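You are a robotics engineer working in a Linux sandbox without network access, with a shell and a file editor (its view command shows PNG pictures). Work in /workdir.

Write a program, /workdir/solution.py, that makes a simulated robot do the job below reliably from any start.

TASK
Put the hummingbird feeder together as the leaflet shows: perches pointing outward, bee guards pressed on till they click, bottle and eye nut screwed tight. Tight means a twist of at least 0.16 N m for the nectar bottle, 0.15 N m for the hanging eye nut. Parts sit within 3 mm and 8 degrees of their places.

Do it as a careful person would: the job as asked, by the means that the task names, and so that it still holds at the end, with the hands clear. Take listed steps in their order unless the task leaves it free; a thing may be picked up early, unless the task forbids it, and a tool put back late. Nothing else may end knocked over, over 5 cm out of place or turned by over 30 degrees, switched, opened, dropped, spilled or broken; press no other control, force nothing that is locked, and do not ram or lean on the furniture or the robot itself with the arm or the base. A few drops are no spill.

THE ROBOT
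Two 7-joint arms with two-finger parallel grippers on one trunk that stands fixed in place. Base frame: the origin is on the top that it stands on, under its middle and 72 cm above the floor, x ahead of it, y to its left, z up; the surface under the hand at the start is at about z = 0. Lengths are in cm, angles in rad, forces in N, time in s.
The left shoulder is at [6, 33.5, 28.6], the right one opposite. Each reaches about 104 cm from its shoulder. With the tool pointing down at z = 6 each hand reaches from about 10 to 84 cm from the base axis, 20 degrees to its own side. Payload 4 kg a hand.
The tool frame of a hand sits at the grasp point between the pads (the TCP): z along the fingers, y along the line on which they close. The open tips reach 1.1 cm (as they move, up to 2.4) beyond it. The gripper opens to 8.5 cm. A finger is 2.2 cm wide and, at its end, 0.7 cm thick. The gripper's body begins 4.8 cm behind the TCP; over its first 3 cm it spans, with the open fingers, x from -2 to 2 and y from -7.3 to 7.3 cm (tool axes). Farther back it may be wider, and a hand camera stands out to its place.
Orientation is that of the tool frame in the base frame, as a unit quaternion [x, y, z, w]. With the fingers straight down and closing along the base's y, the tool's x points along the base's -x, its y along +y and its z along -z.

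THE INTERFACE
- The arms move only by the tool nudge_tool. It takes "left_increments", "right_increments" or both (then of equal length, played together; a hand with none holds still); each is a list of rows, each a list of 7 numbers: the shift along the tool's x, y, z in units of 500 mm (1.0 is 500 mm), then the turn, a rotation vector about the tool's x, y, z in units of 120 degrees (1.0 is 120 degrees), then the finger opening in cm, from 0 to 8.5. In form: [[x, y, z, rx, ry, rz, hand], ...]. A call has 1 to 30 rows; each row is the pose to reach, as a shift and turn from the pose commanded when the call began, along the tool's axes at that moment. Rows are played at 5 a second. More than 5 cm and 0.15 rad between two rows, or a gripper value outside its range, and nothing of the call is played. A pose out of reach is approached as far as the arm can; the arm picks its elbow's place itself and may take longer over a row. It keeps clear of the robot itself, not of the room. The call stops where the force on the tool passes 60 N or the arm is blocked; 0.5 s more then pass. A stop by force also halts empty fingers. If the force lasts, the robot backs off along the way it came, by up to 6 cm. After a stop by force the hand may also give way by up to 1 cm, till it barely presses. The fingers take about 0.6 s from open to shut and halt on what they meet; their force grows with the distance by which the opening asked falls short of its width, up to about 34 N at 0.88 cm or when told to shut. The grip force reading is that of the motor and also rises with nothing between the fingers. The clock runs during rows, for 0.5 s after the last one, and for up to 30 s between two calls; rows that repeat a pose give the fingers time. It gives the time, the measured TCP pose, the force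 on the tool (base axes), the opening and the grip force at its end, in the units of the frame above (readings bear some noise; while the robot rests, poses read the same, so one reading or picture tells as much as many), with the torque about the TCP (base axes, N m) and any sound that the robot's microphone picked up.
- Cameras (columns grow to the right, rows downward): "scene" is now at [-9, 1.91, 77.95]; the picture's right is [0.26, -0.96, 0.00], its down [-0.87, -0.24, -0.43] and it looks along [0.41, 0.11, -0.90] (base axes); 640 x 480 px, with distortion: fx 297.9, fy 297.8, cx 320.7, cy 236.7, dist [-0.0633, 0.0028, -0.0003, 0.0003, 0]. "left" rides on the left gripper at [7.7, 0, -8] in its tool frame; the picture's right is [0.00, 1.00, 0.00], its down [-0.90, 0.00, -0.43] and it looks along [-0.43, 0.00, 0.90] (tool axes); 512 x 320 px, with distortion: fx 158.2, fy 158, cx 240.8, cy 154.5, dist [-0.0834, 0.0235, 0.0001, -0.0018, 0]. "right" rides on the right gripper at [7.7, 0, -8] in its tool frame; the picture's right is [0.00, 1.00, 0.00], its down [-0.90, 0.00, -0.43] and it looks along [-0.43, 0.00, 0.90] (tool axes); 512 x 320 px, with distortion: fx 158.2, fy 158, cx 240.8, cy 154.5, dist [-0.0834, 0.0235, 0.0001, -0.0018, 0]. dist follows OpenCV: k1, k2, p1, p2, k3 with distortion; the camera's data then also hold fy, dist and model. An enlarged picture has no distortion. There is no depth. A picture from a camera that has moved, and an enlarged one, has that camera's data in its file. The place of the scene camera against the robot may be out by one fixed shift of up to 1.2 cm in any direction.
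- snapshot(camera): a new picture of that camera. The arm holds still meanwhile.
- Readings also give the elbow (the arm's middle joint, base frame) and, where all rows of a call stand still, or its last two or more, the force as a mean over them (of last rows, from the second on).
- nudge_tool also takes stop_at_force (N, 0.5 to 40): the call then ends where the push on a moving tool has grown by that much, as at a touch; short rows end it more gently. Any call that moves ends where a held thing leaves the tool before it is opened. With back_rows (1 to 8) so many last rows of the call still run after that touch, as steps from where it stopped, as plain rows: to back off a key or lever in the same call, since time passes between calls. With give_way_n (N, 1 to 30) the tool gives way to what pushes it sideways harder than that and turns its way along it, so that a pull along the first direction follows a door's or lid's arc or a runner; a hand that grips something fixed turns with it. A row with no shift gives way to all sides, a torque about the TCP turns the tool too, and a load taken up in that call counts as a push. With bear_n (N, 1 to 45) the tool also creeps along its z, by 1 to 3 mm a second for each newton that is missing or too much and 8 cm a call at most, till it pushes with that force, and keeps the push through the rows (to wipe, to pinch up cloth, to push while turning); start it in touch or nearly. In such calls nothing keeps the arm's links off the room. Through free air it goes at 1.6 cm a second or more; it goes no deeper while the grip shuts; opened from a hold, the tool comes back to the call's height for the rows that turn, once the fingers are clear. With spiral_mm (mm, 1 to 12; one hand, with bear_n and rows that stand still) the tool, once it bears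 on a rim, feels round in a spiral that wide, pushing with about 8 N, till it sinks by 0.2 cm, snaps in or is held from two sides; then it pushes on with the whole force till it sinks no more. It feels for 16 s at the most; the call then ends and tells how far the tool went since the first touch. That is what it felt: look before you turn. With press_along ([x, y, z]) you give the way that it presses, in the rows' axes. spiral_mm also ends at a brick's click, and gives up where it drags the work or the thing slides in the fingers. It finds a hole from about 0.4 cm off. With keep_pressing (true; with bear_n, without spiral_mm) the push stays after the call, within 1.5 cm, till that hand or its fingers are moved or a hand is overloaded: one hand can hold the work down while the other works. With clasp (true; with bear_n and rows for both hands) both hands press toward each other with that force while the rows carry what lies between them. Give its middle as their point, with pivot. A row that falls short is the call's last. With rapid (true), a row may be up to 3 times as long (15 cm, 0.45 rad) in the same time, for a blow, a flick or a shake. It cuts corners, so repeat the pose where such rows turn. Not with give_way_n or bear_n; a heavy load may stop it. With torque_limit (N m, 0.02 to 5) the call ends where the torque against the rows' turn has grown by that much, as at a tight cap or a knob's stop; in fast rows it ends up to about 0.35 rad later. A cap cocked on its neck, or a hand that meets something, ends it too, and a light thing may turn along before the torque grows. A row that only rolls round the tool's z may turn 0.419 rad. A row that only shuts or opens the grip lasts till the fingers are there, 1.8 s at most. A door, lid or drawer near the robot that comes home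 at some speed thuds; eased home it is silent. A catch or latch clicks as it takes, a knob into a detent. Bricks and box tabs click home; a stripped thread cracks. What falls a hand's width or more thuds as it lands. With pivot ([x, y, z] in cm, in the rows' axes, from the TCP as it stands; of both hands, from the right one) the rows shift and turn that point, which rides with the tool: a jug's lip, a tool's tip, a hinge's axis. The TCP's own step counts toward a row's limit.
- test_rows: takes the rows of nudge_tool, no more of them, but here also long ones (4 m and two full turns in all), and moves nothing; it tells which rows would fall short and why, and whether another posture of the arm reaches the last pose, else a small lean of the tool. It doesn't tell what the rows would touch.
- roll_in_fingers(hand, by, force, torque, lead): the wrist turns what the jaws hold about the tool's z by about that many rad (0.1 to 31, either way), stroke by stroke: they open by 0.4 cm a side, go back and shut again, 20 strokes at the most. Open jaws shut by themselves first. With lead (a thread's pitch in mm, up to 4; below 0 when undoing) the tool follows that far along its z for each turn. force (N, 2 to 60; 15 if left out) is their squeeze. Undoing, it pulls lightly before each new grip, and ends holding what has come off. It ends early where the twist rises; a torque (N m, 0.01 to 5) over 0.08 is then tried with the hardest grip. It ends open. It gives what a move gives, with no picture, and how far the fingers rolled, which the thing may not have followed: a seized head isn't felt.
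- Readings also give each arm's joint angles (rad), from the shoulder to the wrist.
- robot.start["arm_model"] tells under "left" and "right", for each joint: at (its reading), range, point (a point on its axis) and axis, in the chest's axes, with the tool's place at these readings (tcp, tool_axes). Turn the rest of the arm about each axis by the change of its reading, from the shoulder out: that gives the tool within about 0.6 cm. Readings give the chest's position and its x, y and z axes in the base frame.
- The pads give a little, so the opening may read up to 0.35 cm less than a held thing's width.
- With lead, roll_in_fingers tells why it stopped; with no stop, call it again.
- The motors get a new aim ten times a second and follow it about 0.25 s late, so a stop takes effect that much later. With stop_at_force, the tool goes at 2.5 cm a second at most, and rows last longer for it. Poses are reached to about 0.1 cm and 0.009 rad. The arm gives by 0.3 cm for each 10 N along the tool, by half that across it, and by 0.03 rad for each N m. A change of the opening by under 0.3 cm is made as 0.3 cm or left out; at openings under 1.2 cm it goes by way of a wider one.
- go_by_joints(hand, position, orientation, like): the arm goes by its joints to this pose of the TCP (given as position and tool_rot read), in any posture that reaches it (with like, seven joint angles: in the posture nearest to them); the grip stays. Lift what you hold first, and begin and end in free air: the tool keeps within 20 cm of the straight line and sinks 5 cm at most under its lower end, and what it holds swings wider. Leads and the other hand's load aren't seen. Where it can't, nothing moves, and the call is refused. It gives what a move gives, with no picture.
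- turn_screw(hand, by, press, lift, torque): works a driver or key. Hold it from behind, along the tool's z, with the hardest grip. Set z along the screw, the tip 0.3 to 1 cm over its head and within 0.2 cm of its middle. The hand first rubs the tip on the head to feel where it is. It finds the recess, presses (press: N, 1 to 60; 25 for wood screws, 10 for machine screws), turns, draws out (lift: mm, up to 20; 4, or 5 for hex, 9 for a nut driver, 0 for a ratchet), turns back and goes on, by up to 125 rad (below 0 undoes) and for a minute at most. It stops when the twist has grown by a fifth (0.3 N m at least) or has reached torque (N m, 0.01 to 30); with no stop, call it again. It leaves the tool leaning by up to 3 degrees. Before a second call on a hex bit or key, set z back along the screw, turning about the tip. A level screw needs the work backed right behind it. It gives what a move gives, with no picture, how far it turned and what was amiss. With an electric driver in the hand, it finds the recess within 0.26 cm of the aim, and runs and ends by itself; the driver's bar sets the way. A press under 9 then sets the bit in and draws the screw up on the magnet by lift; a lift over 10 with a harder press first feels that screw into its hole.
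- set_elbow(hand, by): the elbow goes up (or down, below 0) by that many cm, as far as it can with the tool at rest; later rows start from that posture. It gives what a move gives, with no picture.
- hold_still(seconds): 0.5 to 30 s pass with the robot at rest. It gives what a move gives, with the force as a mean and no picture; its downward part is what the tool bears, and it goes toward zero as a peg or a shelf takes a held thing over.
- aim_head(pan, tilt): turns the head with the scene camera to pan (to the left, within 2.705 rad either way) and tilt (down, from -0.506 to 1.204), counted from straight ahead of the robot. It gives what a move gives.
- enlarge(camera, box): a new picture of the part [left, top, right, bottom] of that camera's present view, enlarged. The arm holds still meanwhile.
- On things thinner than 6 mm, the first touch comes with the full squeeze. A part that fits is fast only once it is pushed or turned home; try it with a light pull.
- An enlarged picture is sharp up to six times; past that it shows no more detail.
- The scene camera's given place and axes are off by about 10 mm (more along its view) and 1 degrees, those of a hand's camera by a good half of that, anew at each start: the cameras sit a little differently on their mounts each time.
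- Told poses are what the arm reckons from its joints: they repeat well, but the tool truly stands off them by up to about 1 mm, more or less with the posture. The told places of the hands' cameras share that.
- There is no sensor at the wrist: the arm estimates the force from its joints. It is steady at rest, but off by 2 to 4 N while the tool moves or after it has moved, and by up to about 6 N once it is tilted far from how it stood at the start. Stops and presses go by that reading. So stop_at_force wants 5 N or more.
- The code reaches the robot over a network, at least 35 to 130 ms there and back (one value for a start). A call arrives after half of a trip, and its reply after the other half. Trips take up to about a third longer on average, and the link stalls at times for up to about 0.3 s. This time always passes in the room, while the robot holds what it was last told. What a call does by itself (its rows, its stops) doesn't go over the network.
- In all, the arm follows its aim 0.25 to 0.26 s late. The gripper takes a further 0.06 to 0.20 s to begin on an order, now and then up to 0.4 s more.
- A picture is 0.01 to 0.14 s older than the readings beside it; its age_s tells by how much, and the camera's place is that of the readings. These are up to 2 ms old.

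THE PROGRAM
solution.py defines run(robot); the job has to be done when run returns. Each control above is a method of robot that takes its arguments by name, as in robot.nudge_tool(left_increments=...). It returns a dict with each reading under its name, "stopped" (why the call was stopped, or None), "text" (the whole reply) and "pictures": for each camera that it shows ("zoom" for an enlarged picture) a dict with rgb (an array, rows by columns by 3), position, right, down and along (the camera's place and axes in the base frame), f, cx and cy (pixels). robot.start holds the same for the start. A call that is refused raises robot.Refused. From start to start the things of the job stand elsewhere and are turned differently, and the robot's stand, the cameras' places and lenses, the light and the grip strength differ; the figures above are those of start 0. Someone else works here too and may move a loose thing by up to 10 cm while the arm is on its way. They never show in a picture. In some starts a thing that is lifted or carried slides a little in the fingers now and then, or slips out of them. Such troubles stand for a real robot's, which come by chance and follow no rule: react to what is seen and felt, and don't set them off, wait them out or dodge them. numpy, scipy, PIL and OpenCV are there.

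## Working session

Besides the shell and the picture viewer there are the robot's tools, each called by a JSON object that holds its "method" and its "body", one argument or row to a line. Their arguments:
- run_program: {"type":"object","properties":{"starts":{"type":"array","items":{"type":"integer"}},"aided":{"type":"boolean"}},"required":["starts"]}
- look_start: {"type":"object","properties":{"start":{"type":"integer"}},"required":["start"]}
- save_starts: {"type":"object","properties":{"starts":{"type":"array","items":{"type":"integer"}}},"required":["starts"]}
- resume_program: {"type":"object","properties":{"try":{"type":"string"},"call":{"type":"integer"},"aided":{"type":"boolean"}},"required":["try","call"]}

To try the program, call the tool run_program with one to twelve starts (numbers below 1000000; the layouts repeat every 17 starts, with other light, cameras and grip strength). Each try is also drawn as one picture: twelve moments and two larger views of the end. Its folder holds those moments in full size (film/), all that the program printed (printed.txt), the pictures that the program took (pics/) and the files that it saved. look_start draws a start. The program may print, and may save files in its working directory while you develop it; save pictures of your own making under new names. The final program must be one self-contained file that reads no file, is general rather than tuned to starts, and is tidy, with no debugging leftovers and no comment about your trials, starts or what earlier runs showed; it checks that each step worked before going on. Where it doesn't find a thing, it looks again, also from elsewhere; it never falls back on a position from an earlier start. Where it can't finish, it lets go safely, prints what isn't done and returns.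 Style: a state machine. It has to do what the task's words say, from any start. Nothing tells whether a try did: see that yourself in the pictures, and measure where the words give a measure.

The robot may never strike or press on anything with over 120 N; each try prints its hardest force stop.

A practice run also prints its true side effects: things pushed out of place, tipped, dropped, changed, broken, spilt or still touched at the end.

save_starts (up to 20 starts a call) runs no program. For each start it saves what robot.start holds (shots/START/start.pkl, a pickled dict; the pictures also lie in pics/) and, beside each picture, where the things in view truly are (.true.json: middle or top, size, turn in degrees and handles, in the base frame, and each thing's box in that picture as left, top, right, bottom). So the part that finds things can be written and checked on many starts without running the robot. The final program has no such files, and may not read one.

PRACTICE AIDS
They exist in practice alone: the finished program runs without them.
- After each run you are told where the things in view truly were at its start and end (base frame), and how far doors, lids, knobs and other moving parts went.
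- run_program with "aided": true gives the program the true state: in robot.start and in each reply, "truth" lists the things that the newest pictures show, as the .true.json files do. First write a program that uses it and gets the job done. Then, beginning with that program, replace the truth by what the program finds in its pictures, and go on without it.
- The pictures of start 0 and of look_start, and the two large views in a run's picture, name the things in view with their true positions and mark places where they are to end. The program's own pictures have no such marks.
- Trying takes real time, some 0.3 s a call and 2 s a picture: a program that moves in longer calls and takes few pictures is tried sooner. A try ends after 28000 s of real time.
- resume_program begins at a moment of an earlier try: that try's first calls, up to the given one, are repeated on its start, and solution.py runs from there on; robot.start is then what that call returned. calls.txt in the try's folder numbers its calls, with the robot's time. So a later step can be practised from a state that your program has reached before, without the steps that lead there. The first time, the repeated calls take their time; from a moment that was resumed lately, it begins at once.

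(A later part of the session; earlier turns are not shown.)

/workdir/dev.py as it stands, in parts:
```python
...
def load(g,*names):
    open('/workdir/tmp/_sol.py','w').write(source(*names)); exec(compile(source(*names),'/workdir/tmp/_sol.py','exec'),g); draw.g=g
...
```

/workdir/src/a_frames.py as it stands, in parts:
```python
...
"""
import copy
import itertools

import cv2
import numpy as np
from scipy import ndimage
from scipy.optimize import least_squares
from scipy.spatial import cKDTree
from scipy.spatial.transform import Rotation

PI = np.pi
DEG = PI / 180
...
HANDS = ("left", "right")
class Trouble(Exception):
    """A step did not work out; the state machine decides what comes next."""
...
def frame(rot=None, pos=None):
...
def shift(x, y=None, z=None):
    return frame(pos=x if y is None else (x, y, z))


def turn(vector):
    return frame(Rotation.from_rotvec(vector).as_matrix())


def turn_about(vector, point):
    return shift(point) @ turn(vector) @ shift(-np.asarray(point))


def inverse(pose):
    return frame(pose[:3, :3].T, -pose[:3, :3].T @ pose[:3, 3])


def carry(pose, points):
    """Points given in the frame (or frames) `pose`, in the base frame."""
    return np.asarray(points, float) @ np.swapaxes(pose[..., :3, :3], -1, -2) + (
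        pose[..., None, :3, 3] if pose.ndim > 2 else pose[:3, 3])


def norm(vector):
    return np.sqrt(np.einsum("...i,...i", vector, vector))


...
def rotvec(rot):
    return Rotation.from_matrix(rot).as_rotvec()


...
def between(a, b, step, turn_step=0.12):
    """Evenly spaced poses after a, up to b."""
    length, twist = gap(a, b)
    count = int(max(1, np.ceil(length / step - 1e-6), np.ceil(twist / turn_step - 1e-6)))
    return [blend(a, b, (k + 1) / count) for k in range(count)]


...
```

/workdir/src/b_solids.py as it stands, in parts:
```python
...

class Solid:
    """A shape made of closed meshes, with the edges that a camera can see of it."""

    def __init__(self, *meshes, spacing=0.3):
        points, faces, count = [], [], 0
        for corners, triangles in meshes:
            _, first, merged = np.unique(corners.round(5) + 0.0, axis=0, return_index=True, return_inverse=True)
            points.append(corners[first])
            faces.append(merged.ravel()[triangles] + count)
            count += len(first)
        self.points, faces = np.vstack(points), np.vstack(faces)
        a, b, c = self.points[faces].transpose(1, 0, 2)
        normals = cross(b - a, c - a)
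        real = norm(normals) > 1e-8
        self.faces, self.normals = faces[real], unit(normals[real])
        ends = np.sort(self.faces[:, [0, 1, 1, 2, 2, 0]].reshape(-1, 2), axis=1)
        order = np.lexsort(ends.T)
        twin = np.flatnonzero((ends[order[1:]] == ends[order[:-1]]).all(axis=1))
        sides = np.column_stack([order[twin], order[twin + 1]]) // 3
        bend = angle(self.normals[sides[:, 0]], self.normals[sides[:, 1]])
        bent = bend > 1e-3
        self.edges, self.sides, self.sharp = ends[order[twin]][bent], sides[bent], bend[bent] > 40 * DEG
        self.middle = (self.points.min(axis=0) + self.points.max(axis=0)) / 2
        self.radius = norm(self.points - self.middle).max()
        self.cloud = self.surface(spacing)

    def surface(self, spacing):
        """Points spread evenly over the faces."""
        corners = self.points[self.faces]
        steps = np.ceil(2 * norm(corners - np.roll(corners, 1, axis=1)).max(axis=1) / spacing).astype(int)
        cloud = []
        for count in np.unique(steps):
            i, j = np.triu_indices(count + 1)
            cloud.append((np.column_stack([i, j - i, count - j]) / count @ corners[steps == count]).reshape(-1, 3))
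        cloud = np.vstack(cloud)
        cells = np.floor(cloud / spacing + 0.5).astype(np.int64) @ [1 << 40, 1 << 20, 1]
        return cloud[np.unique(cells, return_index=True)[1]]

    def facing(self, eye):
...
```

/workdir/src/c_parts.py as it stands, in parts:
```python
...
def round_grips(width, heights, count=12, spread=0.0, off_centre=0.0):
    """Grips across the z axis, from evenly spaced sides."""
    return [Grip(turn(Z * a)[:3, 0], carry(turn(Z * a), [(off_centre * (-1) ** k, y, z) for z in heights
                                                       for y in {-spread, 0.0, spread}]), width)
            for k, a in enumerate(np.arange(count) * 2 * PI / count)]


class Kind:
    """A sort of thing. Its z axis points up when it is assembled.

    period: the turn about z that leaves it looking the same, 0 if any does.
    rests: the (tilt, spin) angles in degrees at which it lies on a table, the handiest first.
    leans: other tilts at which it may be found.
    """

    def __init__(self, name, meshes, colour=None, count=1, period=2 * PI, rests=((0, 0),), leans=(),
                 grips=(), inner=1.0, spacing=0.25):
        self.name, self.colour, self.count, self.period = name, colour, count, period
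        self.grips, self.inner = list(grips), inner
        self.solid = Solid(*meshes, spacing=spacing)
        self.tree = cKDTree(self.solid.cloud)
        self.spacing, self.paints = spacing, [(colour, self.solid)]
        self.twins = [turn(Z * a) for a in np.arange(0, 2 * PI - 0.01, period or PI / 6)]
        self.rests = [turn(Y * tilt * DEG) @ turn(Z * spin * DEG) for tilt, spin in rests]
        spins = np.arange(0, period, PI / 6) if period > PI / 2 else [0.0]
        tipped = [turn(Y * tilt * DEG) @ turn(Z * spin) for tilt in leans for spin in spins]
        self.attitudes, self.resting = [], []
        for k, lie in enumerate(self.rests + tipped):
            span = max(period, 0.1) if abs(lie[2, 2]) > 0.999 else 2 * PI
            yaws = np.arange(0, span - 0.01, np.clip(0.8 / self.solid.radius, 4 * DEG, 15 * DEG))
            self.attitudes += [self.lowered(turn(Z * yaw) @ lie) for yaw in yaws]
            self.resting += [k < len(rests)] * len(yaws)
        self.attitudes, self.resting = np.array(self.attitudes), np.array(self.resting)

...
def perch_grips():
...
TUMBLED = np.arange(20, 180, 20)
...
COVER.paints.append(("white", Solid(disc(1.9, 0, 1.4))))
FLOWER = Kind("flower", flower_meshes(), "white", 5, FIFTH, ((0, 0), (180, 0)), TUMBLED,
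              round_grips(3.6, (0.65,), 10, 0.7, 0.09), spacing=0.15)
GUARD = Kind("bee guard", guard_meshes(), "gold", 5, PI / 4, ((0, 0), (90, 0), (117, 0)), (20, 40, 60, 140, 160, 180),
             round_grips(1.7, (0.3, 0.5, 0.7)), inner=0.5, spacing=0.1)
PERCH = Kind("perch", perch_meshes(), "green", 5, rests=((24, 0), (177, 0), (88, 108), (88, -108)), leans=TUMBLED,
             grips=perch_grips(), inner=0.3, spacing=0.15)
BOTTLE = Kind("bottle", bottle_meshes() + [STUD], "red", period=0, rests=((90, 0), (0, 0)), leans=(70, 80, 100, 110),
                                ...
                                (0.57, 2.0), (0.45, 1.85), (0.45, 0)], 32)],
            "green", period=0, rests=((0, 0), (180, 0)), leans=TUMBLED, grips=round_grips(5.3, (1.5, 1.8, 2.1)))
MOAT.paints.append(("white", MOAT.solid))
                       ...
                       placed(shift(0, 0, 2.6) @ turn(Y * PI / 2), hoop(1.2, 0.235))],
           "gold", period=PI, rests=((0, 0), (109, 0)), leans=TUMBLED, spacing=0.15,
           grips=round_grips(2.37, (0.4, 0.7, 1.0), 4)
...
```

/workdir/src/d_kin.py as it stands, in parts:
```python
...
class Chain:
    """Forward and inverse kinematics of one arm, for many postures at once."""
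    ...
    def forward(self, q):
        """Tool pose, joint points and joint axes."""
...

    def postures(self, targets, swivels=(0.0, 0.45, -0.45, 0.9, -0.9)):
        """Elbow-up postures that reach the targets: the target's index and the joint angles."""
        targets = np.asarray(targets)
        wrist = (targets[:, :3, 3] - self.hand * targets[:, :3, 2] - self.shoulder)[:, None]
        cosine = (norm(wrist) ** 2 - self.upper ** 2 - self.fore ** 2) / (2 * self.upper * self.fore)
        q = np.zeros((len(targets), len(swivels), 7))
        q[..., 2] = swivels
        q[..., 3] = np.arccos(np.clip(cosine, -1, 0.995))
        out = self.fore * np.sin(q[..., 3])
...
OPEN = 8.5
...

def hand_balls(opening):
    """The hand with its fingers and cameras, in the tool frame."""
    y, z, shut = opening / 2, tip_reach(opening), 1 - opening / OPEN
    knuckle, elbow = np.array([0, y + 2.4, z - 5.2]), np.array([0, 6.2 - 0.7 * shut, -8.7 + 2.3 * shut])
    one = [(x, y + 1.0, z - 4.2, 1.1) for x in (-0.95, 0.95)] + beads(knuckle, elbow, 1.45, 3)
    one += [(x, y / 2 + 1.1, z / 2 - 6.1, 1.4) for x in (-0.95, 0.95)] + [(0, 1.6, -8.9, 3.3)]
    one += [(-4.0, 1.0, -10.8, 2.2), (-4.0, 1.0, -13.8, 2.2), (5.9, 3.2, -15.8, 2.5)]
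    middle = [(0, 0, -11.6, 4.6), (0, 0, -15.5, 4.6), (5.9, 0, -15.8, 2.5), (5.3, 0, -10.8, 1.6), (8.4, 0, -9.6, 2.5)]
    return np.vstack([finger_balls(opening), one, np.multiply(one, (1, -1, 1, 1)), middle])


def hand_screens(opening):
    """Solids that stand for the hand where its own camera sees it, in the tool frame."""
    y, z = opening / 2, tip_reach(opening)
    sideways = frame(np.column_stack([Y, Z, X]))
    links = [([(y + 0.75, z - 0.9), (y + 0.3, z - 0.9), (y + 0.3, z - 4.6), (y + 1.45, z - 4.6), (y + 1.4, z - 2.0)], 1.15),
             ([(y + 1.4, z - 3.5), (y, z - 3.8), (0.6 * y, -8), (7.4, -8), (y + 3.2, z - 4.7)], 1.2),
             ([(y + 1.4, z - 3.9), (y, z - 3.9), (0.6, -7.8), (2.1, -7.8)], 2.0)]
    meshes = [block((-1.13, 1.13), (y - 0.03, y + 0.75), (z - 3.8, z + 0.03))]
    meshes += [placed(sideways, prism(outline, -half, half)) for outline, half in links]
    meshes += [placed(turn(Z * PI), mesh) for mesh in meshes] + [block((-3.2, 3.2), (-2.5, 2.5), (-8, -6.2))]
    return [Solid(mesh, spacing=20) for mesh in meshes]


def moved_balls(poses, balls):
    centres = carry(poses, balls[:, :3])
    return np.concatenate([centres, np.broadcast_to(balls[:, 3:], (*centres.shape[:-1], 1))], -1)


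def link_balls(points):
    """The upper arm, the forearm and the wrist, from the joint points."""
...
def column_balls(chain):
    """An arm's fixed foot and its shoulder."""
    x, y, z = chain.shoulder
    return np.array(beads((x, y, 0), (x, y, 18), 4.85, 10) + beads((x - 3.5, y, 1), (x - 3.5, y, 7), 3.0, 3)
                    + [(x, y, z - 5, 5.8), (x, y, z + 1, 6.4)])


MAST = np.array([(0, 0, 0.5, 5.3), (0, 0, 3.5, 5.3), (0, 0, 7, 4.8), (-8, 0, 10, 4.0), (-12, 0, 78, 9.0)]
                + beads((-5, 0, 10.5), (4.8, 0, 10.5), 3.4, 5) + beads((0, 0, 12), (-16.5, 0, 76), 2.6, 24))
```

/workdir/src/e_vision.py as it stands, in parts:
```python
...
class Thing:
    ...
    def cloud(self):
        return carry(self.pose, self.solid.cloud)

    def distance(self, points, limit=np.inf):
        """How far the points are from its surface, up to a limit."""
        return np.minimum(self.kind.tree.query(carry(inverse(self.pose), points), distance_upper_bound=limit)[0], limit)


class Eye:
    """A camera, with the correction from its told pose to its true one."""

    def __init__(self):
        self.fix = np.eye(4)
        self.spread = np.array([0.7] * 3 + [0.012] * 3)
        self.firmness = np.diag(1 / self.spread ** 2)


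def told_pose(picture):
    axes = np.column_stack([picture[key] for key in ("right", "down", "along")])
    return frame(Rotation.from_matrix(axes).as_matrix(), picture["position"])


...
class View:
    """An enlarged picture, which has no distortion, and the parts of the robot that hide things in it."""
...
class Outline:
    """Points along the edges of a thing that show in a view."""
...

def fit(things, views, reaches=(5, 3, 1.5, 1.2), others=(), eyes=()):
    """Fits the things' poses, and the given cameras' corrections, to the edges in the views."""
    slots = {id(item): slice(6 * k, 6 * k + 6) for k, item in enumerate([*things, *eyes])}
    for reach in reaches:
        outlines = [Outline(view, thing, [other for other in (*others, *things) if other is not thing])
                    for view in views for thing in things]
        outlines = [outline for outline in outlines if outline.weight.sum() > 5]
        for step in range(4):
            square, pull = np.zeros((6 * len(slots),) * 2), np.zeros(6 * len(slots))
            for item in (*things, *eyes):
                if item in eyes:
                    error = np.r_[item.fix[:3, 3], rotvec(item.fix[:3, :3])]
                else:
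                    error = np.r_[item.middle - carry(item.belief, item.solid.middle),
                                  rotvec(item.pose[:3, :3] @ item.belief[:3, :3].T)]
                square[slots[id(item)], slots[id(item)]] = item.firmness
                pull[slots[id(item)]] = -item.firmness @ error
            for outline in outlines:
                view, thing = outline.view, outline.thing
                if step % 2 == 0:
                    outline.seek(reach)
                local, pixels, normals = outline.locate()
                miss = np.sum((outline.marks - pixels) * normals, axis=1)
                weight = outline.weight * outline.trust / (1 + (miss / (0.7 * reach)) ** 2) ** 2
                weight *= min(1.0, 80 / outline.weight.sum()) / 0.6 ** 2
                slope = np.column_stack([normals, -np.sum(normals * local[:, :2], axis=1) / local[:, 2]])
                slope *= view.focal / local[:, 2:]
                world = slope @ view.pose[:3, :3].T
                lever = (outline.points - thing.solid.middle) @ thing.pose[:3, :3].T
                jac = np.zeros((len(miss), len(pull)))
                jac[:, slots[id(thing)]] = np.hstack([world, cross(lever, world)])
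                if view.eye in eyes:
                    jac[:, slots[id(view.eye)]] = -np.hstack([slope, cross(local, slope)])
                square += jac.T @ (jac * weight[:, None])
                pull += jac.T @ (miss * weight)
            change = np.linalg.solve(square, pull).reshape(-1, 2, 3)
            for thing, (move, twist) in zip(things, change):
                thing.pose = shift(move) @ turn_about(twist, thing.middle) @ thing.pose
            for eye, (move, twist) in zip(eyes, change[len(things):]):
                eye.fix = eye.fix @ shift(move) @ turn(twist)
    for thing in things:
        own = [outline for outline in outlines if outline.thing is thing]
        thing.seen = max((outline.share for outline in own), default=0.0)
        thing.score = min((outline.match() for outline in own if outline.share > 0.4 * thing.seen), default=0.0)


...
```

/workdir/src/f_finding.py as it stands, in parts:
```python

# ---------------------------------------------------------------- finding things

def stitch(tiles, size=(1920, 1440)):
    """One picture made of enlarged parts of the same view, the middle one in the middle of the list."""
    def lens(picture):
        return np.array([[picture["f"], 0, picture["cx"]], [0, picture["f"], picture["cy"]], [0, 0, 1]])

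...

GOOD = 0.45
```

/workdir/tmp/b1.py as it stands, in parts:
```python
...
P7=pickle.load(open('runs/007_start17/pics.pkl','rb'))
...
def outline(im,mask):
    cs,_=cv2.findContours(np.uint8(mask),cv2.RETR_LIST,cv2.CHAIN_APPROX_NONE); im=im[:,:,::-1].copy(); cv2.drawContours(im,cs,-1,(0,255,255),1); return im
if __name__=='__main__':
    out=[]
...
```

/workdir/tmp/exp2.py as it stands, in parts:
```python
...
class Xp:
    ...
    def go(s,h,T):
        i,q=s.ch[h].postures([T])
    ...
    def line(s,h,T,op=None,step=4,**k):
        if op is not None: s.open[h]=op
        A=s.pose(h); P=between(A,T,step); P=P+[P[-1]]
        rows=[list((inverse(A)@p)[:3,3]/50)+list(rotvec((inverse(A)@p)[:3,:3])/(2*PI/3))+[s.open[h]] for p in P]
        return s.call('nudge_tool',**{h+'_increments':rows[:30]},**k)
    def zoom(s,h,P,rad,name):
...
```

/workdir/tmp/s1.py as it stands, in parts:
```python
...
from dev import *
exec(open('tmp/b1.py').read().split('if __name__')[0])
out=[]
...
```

View /workdir/tmp/a.png

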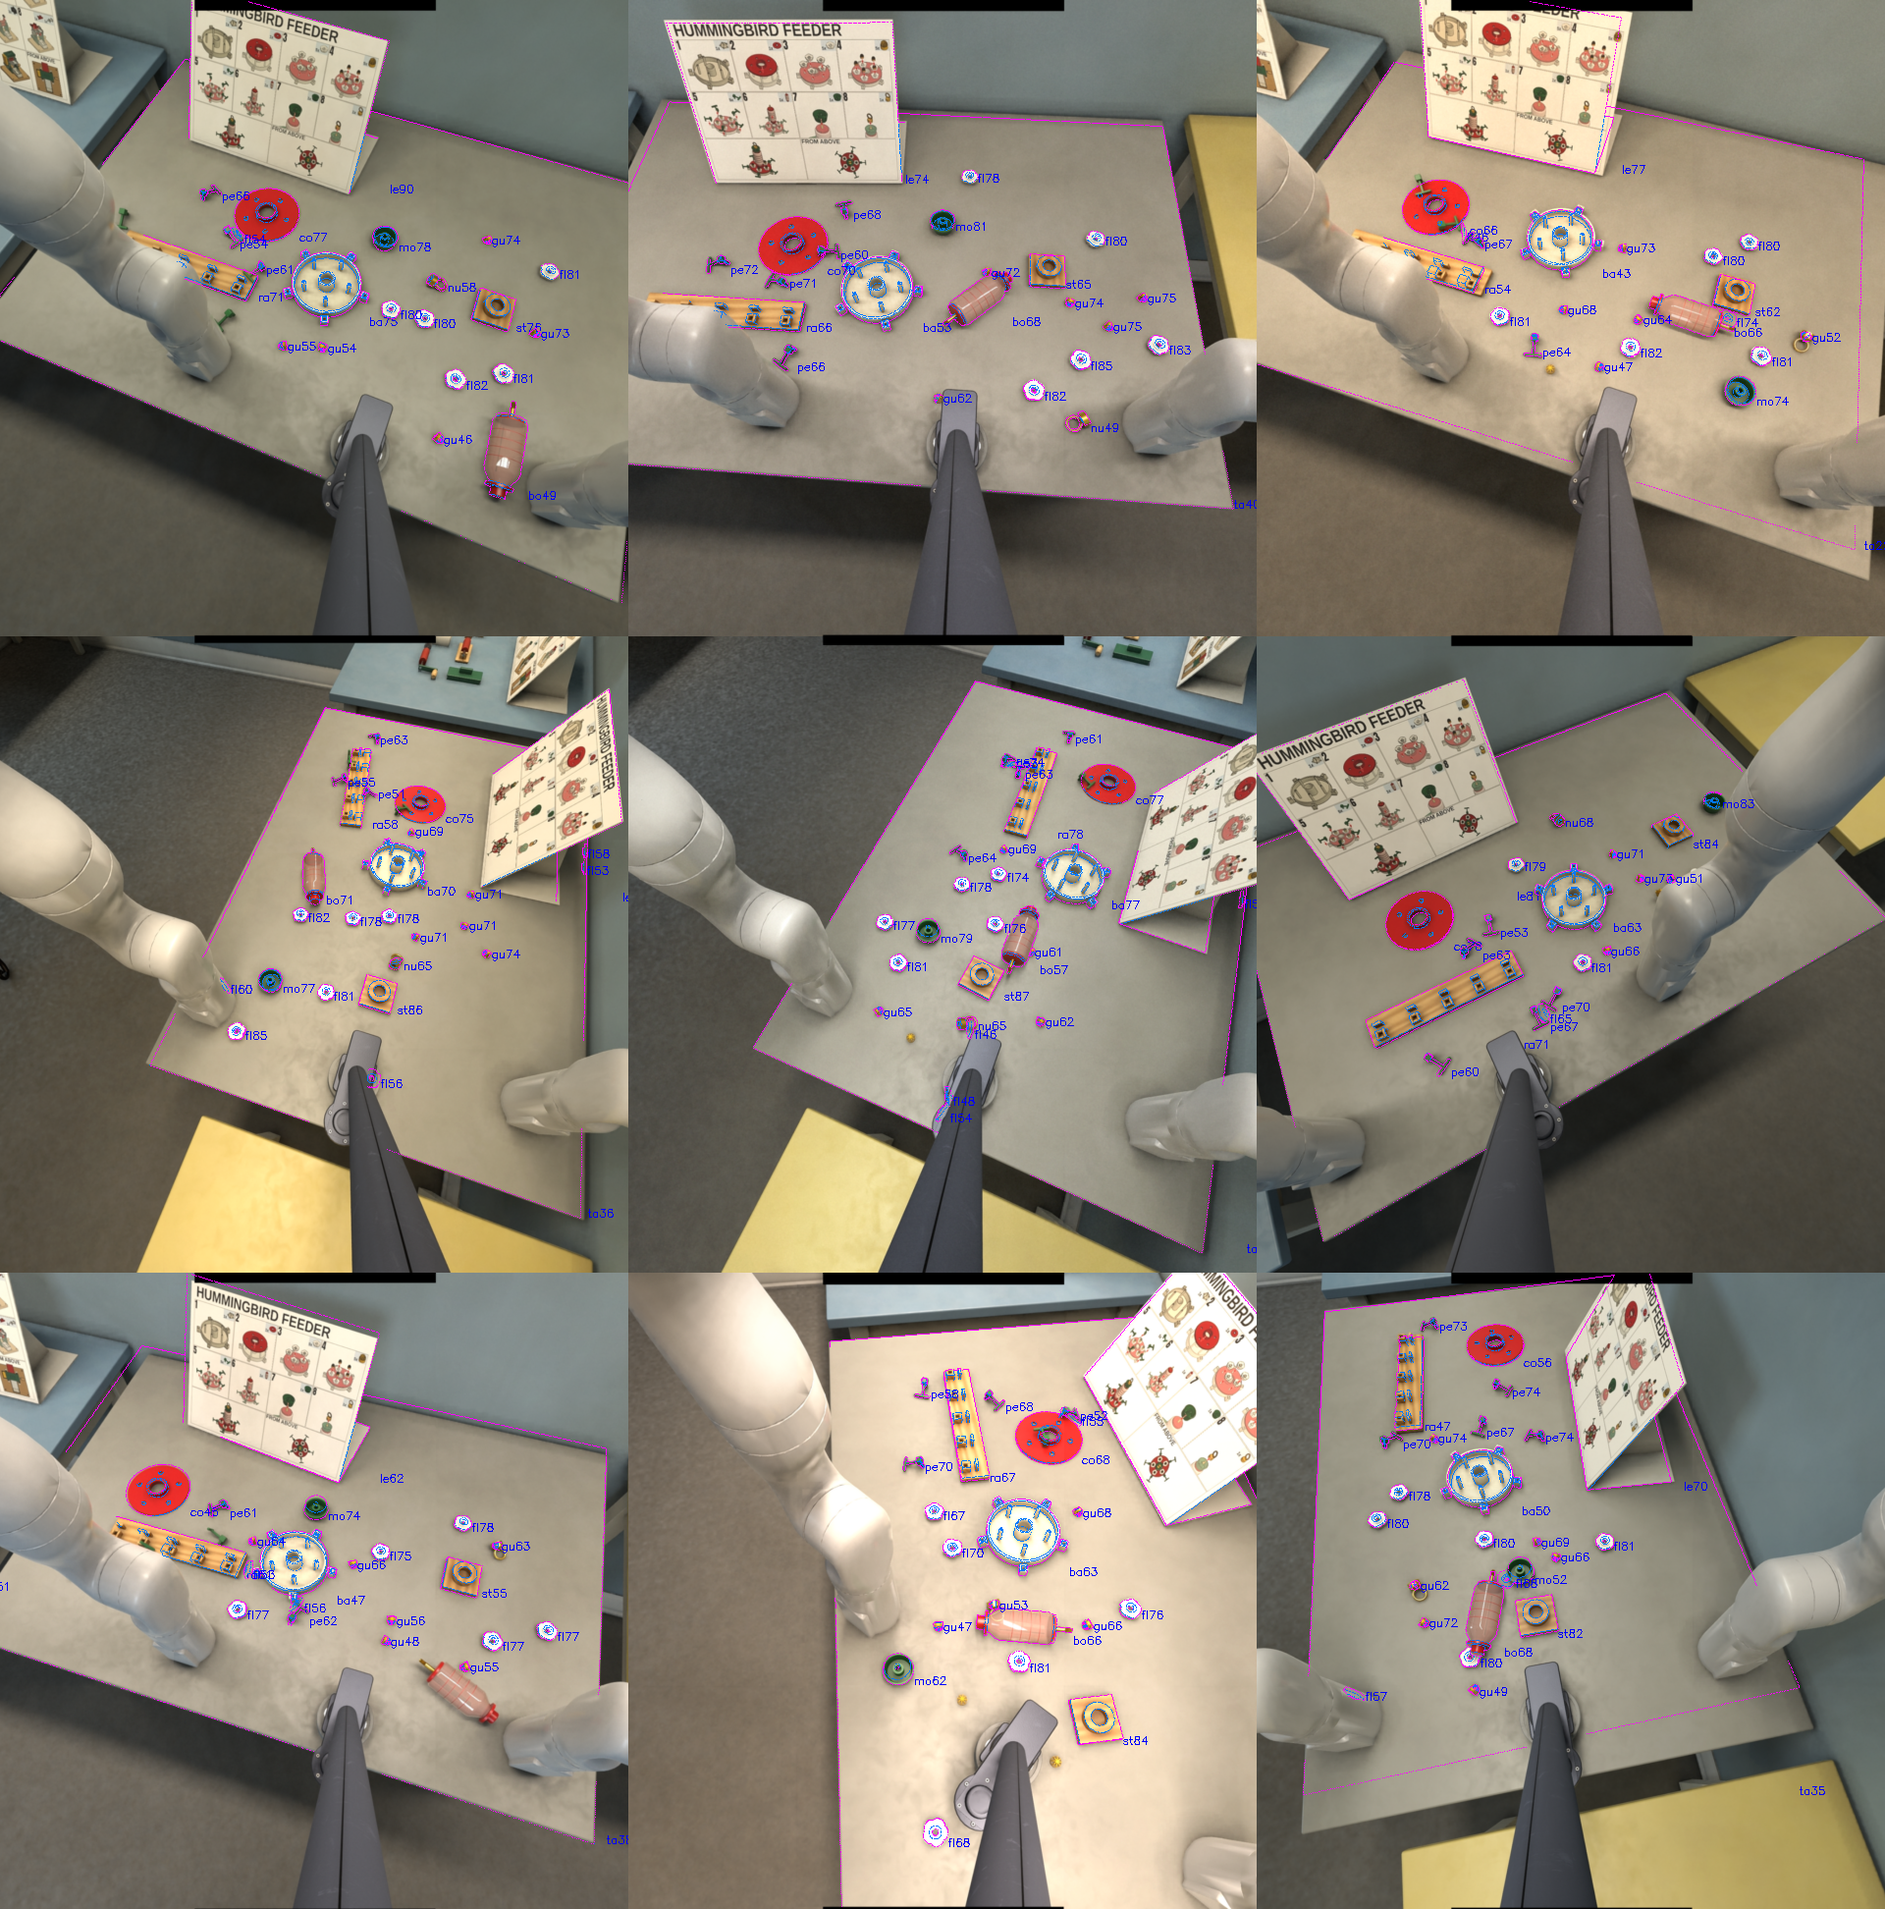

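```bash
cd /workdir; cat > tmp/c1.py <<'E'
import sys; sys.path.insert(0,'.')
exec(open('tmp/b1.py').read().split('if __name__')[0])
print(CH['left'].low,CH['left'].high, CH['left'].sense, CH['right'].sense)
for k in ('mast','grip'):
  for p in P7[k][:3]:
    if p['tool'] is not None: print((inverse(p['tool'])@told_pose(p))[:3].round(3).tolist(),p['f'],p['cx'],p['cy'])
    else: print(told_pose(p)[:3].round(3).tolist(),p['f'],p['cx'],p['cy'])
print({k:len(v) for k,v in P7.items()})
L=pickle.load(open('runs/007_start17/log.pkl','rb'))
seen=set()
for n,k,r in L:
    if n not in seen or r.get('stopped'):
        seen.add(n); print(n,[a for a in r if not a.startswith(('left','right'))],r.get('stopped')); print('   ',r['text'][:300].replace('\n',' | '))
T,p,_=CH['left'].forward(np.array([0,-0.1,0,1.0,0,1.5,0])); print(T,p)
E
python tmp/c1.py; head -c 600 runs/007_start17/calls.txt
```

```text
[-3.05 -2.2  -3.05  0.03 -3.05 -2.04 -3.05] [3.05 2.2  3.05 2.53 3.05 2.04 3.05] [-1.  1.  1.  1.  1.  1.  1.] [ 1.  1. -1.  1. -1.  1. -1.]
[[-0.001, -0.903, -0.431, 7.629], [1.0, -0.0, -0.0, 0.02], [0.0, -0.431, 0.903, -8.086]] 147.5 242.7 154.1
[[-0.001, -0.903, -0.43, 7.68], [1.0, -0.001, -0.001, 0.145], [0.0, -0.43, 0.903, -8.057]] 147.5 242.7 154.1
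[[-0.001, -0.903, -0.43, 7.685], [1.0, -0.001, -0.001, 0.135], [0.0, -0.43, 0.903, -8.048]] 147.5 242.7 154.1
[[0.199, -0.631, 0.75, -5.65], [-0.98, -0.128, 0.152, 2.11], [0.0, -0.765, -0.644, 81.85]] 811.1 321.7 256.0
[[0.199, -0.631, 0.75, -5.65], [-0.98, -0.128, 0.152, 2.11], [0.0, -0.765, -0.644, 81.85]] 811.1 321.7 256.0
[[0.199, -0.631, 0.75, -5.65], [-0.98, -0.128, 0.152, 2.11], [0.0, -0.765, -0.644, 81.85]] 811.1 321.7 256.0
{'basin': 3, 'leaf': 1, 'moat': 1, 'flower': 2, 'nut': 3, 'stand': 1, 'guard': 2, 'bottle': 1, 'guard2': 2, 'mast': 3, 'grip': 6, 'fingers': 6}
go_by_joints ['stopped', 'text', 'time', 'chest position', 'chest axes', 'head pan, tilt'] None
    time: 3.2 | left_position: [47.3, 32.82, 67.16] | left_tool_rot: [-0.304, 0.882, -0.118, 0.341] | left_contact_force: [2.2, -1.1, 0.4] | left_ft_torque: [0.15, 0.09, 0.19] | left_grip_width: 8.52 | left_grasp_force: 0.2 | left_joint angles: [-0.019, -0.098, -0.016, 0.997, -0.005, 1.504, 2.48] | left_elbow: [1.82, 3
enlarge ['stopped', 'text', '12.96 times; it has an f, cx and cy of its own'] None
    12.96 times; it has an f, cx and cy of its own
aim_head ['stopped', 'text', 'time', 'chest position', 'chest axes', 'head pan, tilt'] None
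    time: 149.2 | left_position: [40.0, 15.02, 35.04] | left_tool_rot: [1.0, 0.002, 0.002, 0.0] | left_contact_force: [0.9, -0.4, 0.7] | left_ft_torque: [0.26, -0.05, 0.21] | left_grip_width: 8.52 | left_grasp_force: 0.0 | left_joint angles: [0.469, 0.173, -0.017, 1.529, 0.005, 1.438, -0.49] | left_elbow: [12.7, 30.2, 
nudge_tool ['stopped', 'text', 'time', 'chest position', 'chest axes', 'head pan, tilt'] None
    time: 152.3 | left_position: [42.04, 11.99, 35.01] | left_tool_rot: [0.976, 0.002, 0.217, 0.0] | left_contact_force: [1.2, -0.4, -1.1] | left_mean force: [1.11, -0.4, -1.09] | left_ft_torque: [0.0, 0.22, 0.07] | left_grip_width: 8.52 | left_grasp_force: 0.0 | left_joint angles: [0.637, 0.017, -0.103, 1.799, 0.347, 
nudge_tool ['stopped', 'text', 'time', 'chest position', 'chest axes', 'head pan, tilt', 'stopped in row 12 (right hand)'] stopped in row 12 (right hand): the force on the tool changed by as much as was asked; the commanded pose now lies on the row's line, as far along as the tool got
    time: 183.8 | left_position: [42.04, 11.99, 34.97] | left_tool_rot: [0.708, -0.706, 0.0, 0.0] | left_contact_force: [0.3, -0.1, 1.3] | left_ft_torque: [0.11, 0.13, 0.12] | left_grip_width: 0.0 | left_grasp_force: 24.4 | left_joint angles: [0.489, 0.253, -0.049, 1.428, 0.012, 1.463, 1.031] | left_elbow: [15.51, 28.4
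nudge_tool ['stopped', 'text', 'time', 'chest position', 'chest axes', 'head pan, tilt', 'stopped in row 12 (right hand)'] stopped in row 12 (right hand): the force on the tool changed by as much as was asked; the commanded pose now lies on the row's line, as far along as the tool got
    time: 187.9 | left_position: [42.04, 11.99, 34.97] | left_tool_rot: [0.708, -0.706, 0.0, 0.0] | left_contact_force: [0.4, -0.1, 1.2] | left_ft_torque: [0.12, 0.13, 0.11] | left_grip_width: 0.0 | left_grasp_force: 24.7 | left_joint angles: [0.489, 0.253, -0.049, 1.428, 0.012, 1.463, 1.031] | left_elbow: [15.51, 28.4
nudge_tool ['stopped', 'text', 'time', 'chest position', 'chest axes', 'head pan, tilt', 'stopped in row 13 (right hand)'] stopped in row 13 (right hand): the force on the tool changed by as much as was asked; the commanded pose now lies on the row's line, as far along as the tool got
    time: 192.2 | left_position: [42.04, 11.99, 34.97] | left_tool_rot: [0.708, -0.706, 0.0, 0.0] | left_contact_force: [0.4, 0.0, 1.3] | left_ft_torque: [0.1, 0.14, 0.11] | left_grip_width: 0.0 | left_grasp_force: 24.4 | left_joint angles: [0.489, 0.253, -0.049, 1.428, 0.012, 1.463, 1.031] | left_elbow: [15.51, 28.49,
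nudge_tool ['stopped', 'text', 'time', 'chest position', 'chest axes', 'head pan, tilt', 'stopped in row 19 (right hand)'] stopped in row 19 (right hand): the force on the tool changed by as much as was asked; the commanded pose now lies on the row's line, as far along as the tool got
    time: 197.6 | left_position: [42.04, 11.99, 34.97] | left_tool_rot: [0.708, -0.706, 0.0, 0.0] | left_contact_force: [0.4, -0.1, 1.3] | left_ft_torque: [0.11, 0.14, 0.11] | left_grip_width: 0.0 | left_grasp_force: 24.5 | left_joint angles: [0.489, 0.253, -0.049, 1.428, 0.012, 1.463, 1.031] | left_elbow: [15.51, 28.4
nudge_tool ['stopped', 'text', 'time', 'chest position', 'chest axes', 'head pan, tilt', 'stopped in row 29 (right hand)'] stopped in row 29 (right hand): the force on the tool changed by as much as was asked; the commanded pose now lies on the row's line, as far along as the tool got
    time: 205.1 | left_position: [42.04, 11.99, 34.98] | left_tool_rot: [0.708, -0.706, 0.0, 0.0] | left_contact_force: [0.6, -0.1, 1.3] | left_ft_torque: [0.09, 0.17, 0.1] | left_grip_width: 0.0 | left_grasp_force: 24.9 | left_joint angles: [0.489, 0.253, -0.049, 1.428, 0.012, 1.463, 1.031] | left_elbow: [15.51, 28.49
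[[ 0.74 -0.    0.68 47.33]
 [-0.   -1.   -0.   32.87]
 [ 0.68  0.   -0.74 67.17]
 [ 0.    0.    0.    1.  ]] [[ 6.   33.01 15.75]
 [ 6.   33.55 28.58]
 [ 3.9  34.19 49.52]
 [ 1.8  33.55 70.45]
 [18.12 32.91 83.4 ]
 [26.42 32.89 89.99]
 [37.73 32.87 77.64]]
1 3.2 s go_by_joints
2 3.3 s enlarge
3 3.5 s enlarge
4 3.6 s enlarge
5 3.7 s enlarge
6 17.8 s go_by_joints
7 17.9 s enlarge
8 21.9 s go_by_joints
9 22.0 s enlarge
10 28.3 s go_by_joints
11 28.4 s enlarge
12 35.6 s go_by_joints
13 35.7 s enlarge
14 47.0 s go_by_joints
15 47.1 s enlarge
16 52.2 s go_by_joints
17 52.4 s enlarge
18 58.5 s go_by_joints
19 58.7 s enlarge
20 60.6 s go_by_joints
21 60.8 s enlarge
22 66.4 s go_by_joints
23 66.6 s enlarge
24 81.0 s go_by_joints
25 81.2 s enlarge
26 94.8 s go_by_joints
27 94.9 s enlarge
28 103.6 s go_by_joints
29 103.8 s enlarge
30 118.2 s go_by_joints
3
```

```bash
cd /workdir; ls runs/007_start17/pics | head -8; cat runs/007_start17/pics/$(ls runs/007_start17/pics | grep json | sed -n 2p) | head -c 700; echo; df -h /workdir | tail -1; python - <<'E'
import pickle
L=pickle.load(open('runs/007_start17/log.pkl','rb'))
for n,k,r in L:
    if n=='nudge_tool' and r.get('stopped'):
        print({a:b for a,b in r.items() if a!='text' and not a.startswith('left')}); break
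E
sed -n 1,60p runs/008_start17/solution.py | head -5; tail -32 runs/008_start17/solution.py
```

```text
000_left.json
000_left.png
000_right.json
000_right.png
000_scene.json
000_scene.png
002_zoom.json
002_zoom.png
{"position": [35.9, -14.97, 40.82], "right": [-0.0, 1.0, 0.0006], "down": [0.9023, -0.0002, 0.4311], "along": [0.4311, 0.0006, -0.9023], "f": 158.2, "cx": 240.8, "cy": 154.5, "fy": 158.0, "dist": [-0.0834, 0.0235, 0.0001, -0.0018, 0], "model": "radial", "age_s": 0.101}
/dev/vda        252G  1.7G   80G   3% /
{'stopped': "stopped in row 12 (right hand): the force on the tool changed by as much as was asked; the commanded pose now lies on the row's line, as far along as the tool got", 'time': 183.8, 'right_position': [42.03, -32.99, 2.4], 'right_tool_rot': [1.0, 0.0, 0.0, 0.001], 'right_contact_force': [-0.9, -0.6, 1.9], 'right_ft_torque': [0.03, -0.14, -0.11], 'right_grip_width': 0.0, 'right_grasp_force': 30.1, 'right_joint angles': [0.0, 0.627, 0.003, 2.145, 0.0, 0.37, 0.002], 'right_elbow': [30.68, -33.52, 62.7], "right joints allow a turn about the tool's z of": [4.189, -4.189], 'chest position': [-0.0, -0.01, 28.58], 'chest axes': [[1.0, 0.0, 0.0], [0.0, 1.0, 0.0], [0.0, 0.0, 1.0]], 'head pan, tilt': [0.201, 0.7], 'stopped in row 12 (right hand)': "the force on the tool changed by as much as was asked; the commanded pose now lies on the row's line, as far along as the tool got"}
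"""Assembles the hummingbird feeder in the leaflet's order.

Lengths are in cm, angles in rad; poses are 4 x 4 matrices in the base frame.
"""
import itertools
    def zoom(s,h,P,rad,name):
        c=carry(s.pose(h),[7.7,0,-8]); A=np.array([[0,1,0],[-.903,0,-.43],[-.43,0,.903]])@s.pose(h)[:3,:3].T
        v=A@(np.array(P,float)-c); x,y=v[:2]/v[2]; r2=x*x+y*y; k=1-.0834*r2+.0235*r2*r2
        u=240.8+158.2*x*k; w=154.5+158*y*k; a=158.2*rad/v[2]
        box=[int(max(0,u-a*1.6)),int(max(0,w-a)),int(min(512,u+a*1.6)),int(min(320,w+a))]
        return s.shot(h,box,name)
    def shot(s,h,box,name):
        try: p=s.call('enlarge',camera=h,box=box)['pictures']['zoom']
        except s.robot.Refused as e: print(name,e); return
        p=dict(p); p['cam']=h; p['tool']=s.pose(h) if h in HANDS else None; p['open']=s.r[h+'_grip_width'] if h in HANDS else None
        p['reading']={a:b for a,b in s.r.items() if a not in('pictures','text','arm_model')}
        s.pics.setdefault(name,[]).append(p); return p
    def look(s,h,P,az,elev,dist,rad,name):
        # camera on top, looking along azimuth az, elev below the horizon
        R=pointing(az*DEG+PI,-(90-elev+25.4)*DEG) if elev<70 else pointing(az*DEG,(90-elev-15)*DEG)
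        d=np.array([np.cos(az*DEG)*np.cos(elev*DEG),np.sin(az*DEG)*np.cos(elev*DEG),-np.sin(elev*DEG)])
        T=shift(np.array(P)-d*dist)@R@shift(-7.7,0,8)
        if s.go(h,T): s.zoom(h,P,rad,name)
    def save(s):
        pickle.dump(s.log,open('log.pkl','wb')); pickle.dump(s.pics,open('pics.pkl','wb'))
import io,contextlib
def run(robot):
    with open('out.txt','w') as f, contextlib.redirect_stdout(f): run2(robot)
def run2(robot):
    x=Xp(robot)
    for h in HANDS: x.goq(h,np.array([0,-0.1,0,1.0,0,1.5,x.q(h)[6]]))
    pan,tilt=robot.start['head pan, tilt']
    x.call('aim_head',pan=pan,tilt=1.15)
    for j in range(3):
        for i in range(3):
            x.shot('scene',[i*208,j*156,i*208+224,j*156+168],'tiles')
    x.save()
```

```bash
cd /workdir; python - <<'E'
import re
def sub(f,a,b,n=1):
    s=open(f).read(); assert s.count(a)>=1,(f,a); open(f,'w').write(s.replace(a,b,n))
sub('src/a_frames.py','import copy\nimport itertools\n','import copy\nimport functools\nimport itertools\n')
sub('src/a_frames.py','from scipy import ndimage\n','')
sub('src/a_frames.py','from scipy.spatial import cKDTree\n','from scipy.spatial import cKDTree\nfrom scipy.spatial.distance import cdist\n')
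sub('src/b_solids.py','''        self.middle = (self.points.min(axis=0) + self.points.max(axis=0)) / 2
''','''        self.low, self.high = self.points.min(axis=0), self.points.max(axis=0)
        self.middle = (self.low + self.high) / 2
''')
sub('src/b_solids.py','''        cloud = np.vstack(cloud)
        cells = np.floor(cloud / spacing + 0.5).astype(np.int64) @ [1 << 40, 1 << 20, 1]
        return cloud[np.unique(cells, return_index=True)[1]]
''','''        return thinned(np.vstack(cloud), spacing)
''')
sub('src/b_solids.py','class Solid:','''def thinned(points, spacing):
    cells = np.floor(points / spacing + 0.5).astype(np.int64) @ [1 << 40, 1 << 20, 1]
    return points[np.unique(cells, return_index=True)[1]]


class Solid:''')
sub('src/c_parts.py','''    leans: other tilts at which it may be found.
''','''    leans: other tilts at which it may be found.
    drops: tilts from which it falls into its handiest rest when it is let go.
''')
sub('src/c_parts.py','grips=(), inner=1.0','drops=(), grips=(), inner=1.0')
sub('src/c_parts.py','''        self.twins =''','''        self.girth = norm(self.solid.points[:, :2]).max()
        self.balls = np.pad(thinned(self.solid.cloud, self.solid.radius / 3.5), ((0, 0), (0, 1)), constant_values=0.1)
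        self.drops = [turn(Y * tilt * DEG) for tilt in drops]
        self.twins =''')
sub('src/c_parts.py','''TUMBLED,
              round_grips(3.6, (0.65,), 10, 0.7, 0.09)''','''TUMBLED, (30, 50, 62),
              round_grips(3.6, (0.65,), 10, 0.7, 0.09)''')
sub('src/c_parts.py','''             round_grips(1.7, (0.3, 0.5, 0.7))''','''             (12, 24), round_grips(1.7, (0.3, 0.5, 0.7), 16)''')
sub('src/c_parts.py','''             grips=perch_grips()''','''             drops=(40, 55, 70), grips=perch_grips()''')
sub('src/c_parts.py','''leans=TUMBLED, grips=round_grips(5.3''','''leans=TUMBLED, drops=(25, 45, 57),
            grips=round_grips(5.3''')
sub('src/c_parts.py','''leans=TUMBLED, spacing=0.15,''','''leans=TUMBLED, drops=(12, 24), spacing=0.15,''')
sub('src/d_kin.py','def hand_balls(opening):','@functools.lru_cache(None)\ndef hand_balls(opening):')
sub('src/d_kin.py','def hand_screens(opening):','@functools.lru_cache(None)\ndef hand_screens(opening):')
sub('src/d_kin.py','''    def postures(self''','''    def within_reach(self, wrists):
        distance = norm(wrists - self.shoulder)
        return (distance > 25) & (distance < self.upper + self.fore - 0.15)

    def postures(self''')
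# rigid riders in fit
sub('src/e_vision.py','''others=(), eyes=()):
    """Fits the things' poses, and the given cameras' corrections, to the edges in the views."""
    slots = {id(item): slice(6 * k, 6 * k + 6) for k, item in enumerate([*things, *eyes])}
    for reach in reaches:
        outlines = [Outline(view, thing, [other for other in (*others, *things) if other is not thing])
                    for view in views for thing in things]
''','''others=(), eyes=(), riders=()):
    """Fits the things' poses, and the given cameras' corrections, to the edges in the views.

    Riders move as one with the first thing; others only hide edges.
    """
    slots = {id(item): slice(6 * k, 6 * k + 6) for k, item in enumerate([*things, *eyes])}
    for reach in reaches:
        outlines = [Outline(view, thing, [other for other in (*others, *things, *riders) if other is not thing])
                    for view in views for thing in (*things, *riders)]
''')
sub('src/e_vision.py','''                view, thing = outline.view, outline.thing
                if step''','''                view, thing = outline.view, things[0] if outline.thing in riders else outline.thing
                if step''')
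sub('src/e_vision.py','''lever = (outline.points - thing.solid.middle) @ thing.pose[:3, :3].T''','''lever = carry(outline.thing.pose, outline.points) - thing.middle''')
sub('src/e_vision.py','''                thing.pose = shift(move) @ turn_about(twist, thing.middle) @ thing.pose
''','''                displace([thing, *riders] if thing is things[0] else [thing], shift(move) @ turn_about(twist, thing.middle))
''')
sub('src/e_vision.py','''    for thing in things:
        own =''','''    for thing in (*things, *riders):
        own =''')
sub('src/e_vision.py','''class Eye:''','''def displace(things, motion):
    for thing in things:
        thing.pose = motion @ thing.pose


class Eye:''')
sub('src/e_vision.py','''    def distance(self, points, limit=np.inf):
        """How far the points are from its surface, up to a limit."""
        return np.minimum(self.kind.tree.query(carry(inverse(self.pose), points), distance_upper_bound=limit)[0], limit)
''','''    def distance(self, points, limit):
        """How far the points are from its surface; beyond their limit, only a lower bound."""
        local = carry(inverse(self.pose), points)
        distance = norm(local - np.clip(local, self.solid.low, self.solid.high))
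        near, most = distance < limit, np.max(limit)
        distance[near] = np.minimum(self.kind.tree.query(local[near], distance_upper_bound=most)[0], most)
        return distance
''')
sub('src/e_vision.py','''    def __init__(self):
        self.fix = np.eye(4)
        self.spread = np.array([0.7] * 3 + [0.012] * 3)''','''    def __init__(self, offset=0.7, twist=0.012):
        self.fix = np.eye(4)
        self.spread = np.repeat([offset, twist], 3)''')
sub('src/f_finding.py','\n\nGOOD = 0.45\n','')
sub('src/f_finding.py','finding things\n','finding things\n\nGOOD = 0.45\n\n')
E
cat > src/g_robot.py <<'E'


# ---------------------------------------------------------------- the robot

PARK = np.array([0.0, -0.1, 0.0, 1.0, 0.0, 1.5, 0.0])


class Arm:
    """One arm, its camera and what it holds."""

    def __init__(self, name, body, start):
        self.name, self.body, self.eye = name, body, Eye()
        self.chain = Chain(start["arm_model"][name], frame(np.transpose(start["chest axes"]), start["chest position"]))
        self.column = column_balls(self.chain)
        picture = start["pictures"][name]
        self.lens = np.array([[picture["f"], 0, picture["cx"]], [0, picture["fy"], picture["cy"]], [0, 0, 1]])
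        self.distortion, self.size = np.array(picture["dist"], float), np.array(picture["rgb"].shape[1::-1])
        self.mount = inverse(self.pose) @ told_pose(picture)
        self.opening, self.load, self.hold = OPEN, None, None

    def read(self, key):
        return np.array(self.body.reading[f"{self.name}_{key}"], float)

    @property
    def q(self):
        return self.read("joint angles")

    @property
    def pose(self):
        return frame(Rotation.from_quat(self.read("tool_rot")).as_matrix(), self.read("position"))

    @property
    def width(self):
        return round(float(np.clip(self.read("grip_width"), 0, OPEN)), 1)

    @property
    def other(self):
        return self.body.arms[1 - self.body.arms.index(self)]

    @property
    def parked(self):
        return np.abs(self.q - PARK)[:6].max() < 0.05

    def balls(self, q):
        tool, points, _ = self.chain.forward(q)
        return np.vstack([link_balls(points), moved_balls(tool, hand_balls(self.width))])

    def glide(self, poses, **options):
        """Moves the tool through poses; returns the last reply, which tells if it was stopped."""
        for first in range(0, len(poses), 30):
            local = inverse(self.pose) @ np.array(poses[first:first + 30])
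            rows = np.column_stack([local[:, :3, 3] / 50, rotvec(local[:, :3, :3]) / (2 * PI / 3),
                                    np.full(len(local), self.opening)])
            reply = self.body.call("nudge_tool", **{self.name + "_increments": rows.tolist()}, **options)
            if reply["stopped"]:
                break
        return reply

    def line(self, target, step=1.5, **options):
        return self.glide(between(self.pose, target, step), **options)

    def grip(self, opening):
        self.opening = float(np.clip(opening, 0, OPEN))
        self.glide([self.pose])

    def swing_to(self, q):
        tool = self.chain.forward(q)[0]
        return self.body.call("go_by_joints", hand=self.name, position=tool[:3, 3].tolist(),
                              orientation=Rotation.from_matrix(tool[:3, :3]).as_quat().tolist(), like=q.tolist())

    def photograph(self, point, radius):
        """An enlarged view of the things within a radius of a point."""
        local = carry(inverse(self.pose @ self.mount @ self.eye.fix), point)
        pixel = cv2.projectPoints(local[None], np.zeros(3), np.zeros(3), self.lens, self.distortion)[0].ravel()
        half = np.clip(self.lens[0, 0] * radius / max(local[2], 1) / self.size[1], 1 / 12, 0.5) * self.size
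        corner = np.clip(pixel - half, 0, self.size - 2 * half)
        picture = self.body.enlarge(self.name, np.r_[corner, corner + 2 * half])
        tool = told_pose(picture) @ inverse(self.mount)
        if self.load:
            self.load.pose = tool @ self.hold
        return View(picture, self.eye, [(solid, tool) for solid in hand_screens(self.width)],
                    np.vstack([self.body.trunk, self.other.balls(self.other.q)]))


class Body:
    """The link to the robot, with its latest readings."""

    def __init__(self, robot):
        self.robot, self.reading, self.eye = robot, dict(robot.start), Eye(1.3, 0.017)
        self.pan = robot.start["head pan, tilt"][0]
        self.arms = [Arm(name, self, robot.start) for name in HANDS]
        self.trunk = np.vstack([MAST, *(arm.column for arm in self.arms)])

    def call(self, control, **arguments):
        try:
            reply = getattr(self.robot, control)(**arguments)
        except self.robot.Refused as refusal:
            raise Trouble(f"{control} was refused: {refusal}") from None
        self.reading.update(reply)
        return reply

    def rest(self):
        self.call("hold_still", seconds=0.5)

    def enlarge(self, camera, box):
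        return self.call("enlarge", camera=camera, box=[int(round(edge)) for edge in box])["pictures"]["zoom"]

    def overview(self, aside=0.0):
        """The scene camera's whole view, put together from enlarged parts."""
        self.call("aim_head", pan=float(self.pan + aside), tilt=1.15)
        tiles = [self.enlarge("scene", (left, top, left + 224, top + 168)) for top in (0, 156, 312) for left in (0, 208, 416)]
        return View(stitch(tiles), self.eye, balls=np.vstack([self.trunk, *(arm.balls(arm.q) for arm in self.arms)]))
E
python - <<'E'
import pickle,glob
for s in range(17):
    d=pickle.load(open(f'/workdir/shots/{s}/start.pkl','rb'))
    print(s,[(p['rgb'].shape[:2],p.get('model'),p['f']) for p in d['pictures'].values()],d['head pan, tilt'])
E
```

```text
0 [((480, 640), 'radial', 297.9), ((320, 512), 'radial', 158.2), ((320, 512), 'radial', 158.2)] [0.265, 1.131]
1 [((480, 640), 'radial', 319.5), ((320, 512), 'radial', 158.2), ((320, 512), 'radial', 158.2)] [0.136, 1.138]
2 [((480, 640), 'radial', 346.8), ((320, 512), 'radial', 158.2), ((320, 512), 'radial', 158.2)] [0.38, 1.131]
3 [((480, 640), 'radial', 290.4), ((320, 512), 'radial', 158.2), ((320, 512), 'radial', 158.2)] [0.096, 1.047]
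4 [((480, 640), 'radial', 301.2), ((320, 512), 'radial', 158.2), ((320, 512), 'radial', 158.2)] [0.255, 1.04]
5 [((480, 640), 'radial', 312.7), ((320, 512), 'radial', 158.2), ((320, 512), 'radial', 158.2)] [-0.506, 1.124]
6 [((480, 640), 'radial', 331.6), ((320, 512), 'radial', 158.2), ((320, 512), 'radial', 158.2)] [0.251, 1.141]
7 [((480, 640), 'radial', 336.0), ((320, 512), 'radial', 158.2), ((320, 512), 'radial', 158.2)] [0.529, 1.189]
8 [((480, 640), 'radial', 313.6), ((320, 512), 'radial', 158.2), ((320, 512), 'radial', 158.2)] [0.051, 1.038]
9 [((480, 640), 'radial', 327.2), ((320, 512), 'radial', 158.2), ((320, 512), 'radial', 158.2)] [0.412, 1.059]
10 [((480, 640), 'radial', 332.3), ((320, 512), 'radial', 158.2), ((320, 512), 'radial', 158.2)] [-0.387, 1.086]
11 [((480, 640), 'radial', 298.8), ((320, 512), 'radial', 158.2), ((320, 512), 'radial', 158.2)] [0.278, 1.08]
12 [((480, 640), 'radial', 362.1), ((320, 512), 'radial', 158.2), ((320, 512), 'radial', 158.2)] [-0.047, 1.065]
13 [((480, 640), 'radial', 298.2), ((320, 512), 'radial', 158.2), ((320, 512), 'radial', 158.2)] [0.051, 0.99]
14 [((480, 640), 'radial', 353.3), ((320, 512), 'radial', 158.2), ((320, 512), 'radial', 158.2)] [-0.246, 1.201]
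15 [((480, 640), 'radial', 295.2), ((320, 512), 'radial', 158.2), ((320, 512), 'radial', 158.2)] [0.182, 1.201]
16 [((480, 640), 'radial', 308.9), ((320, 512), 'radial', 158.2), ((320, 512), 'radial', 158.2)] [0.108, 1.03]
```

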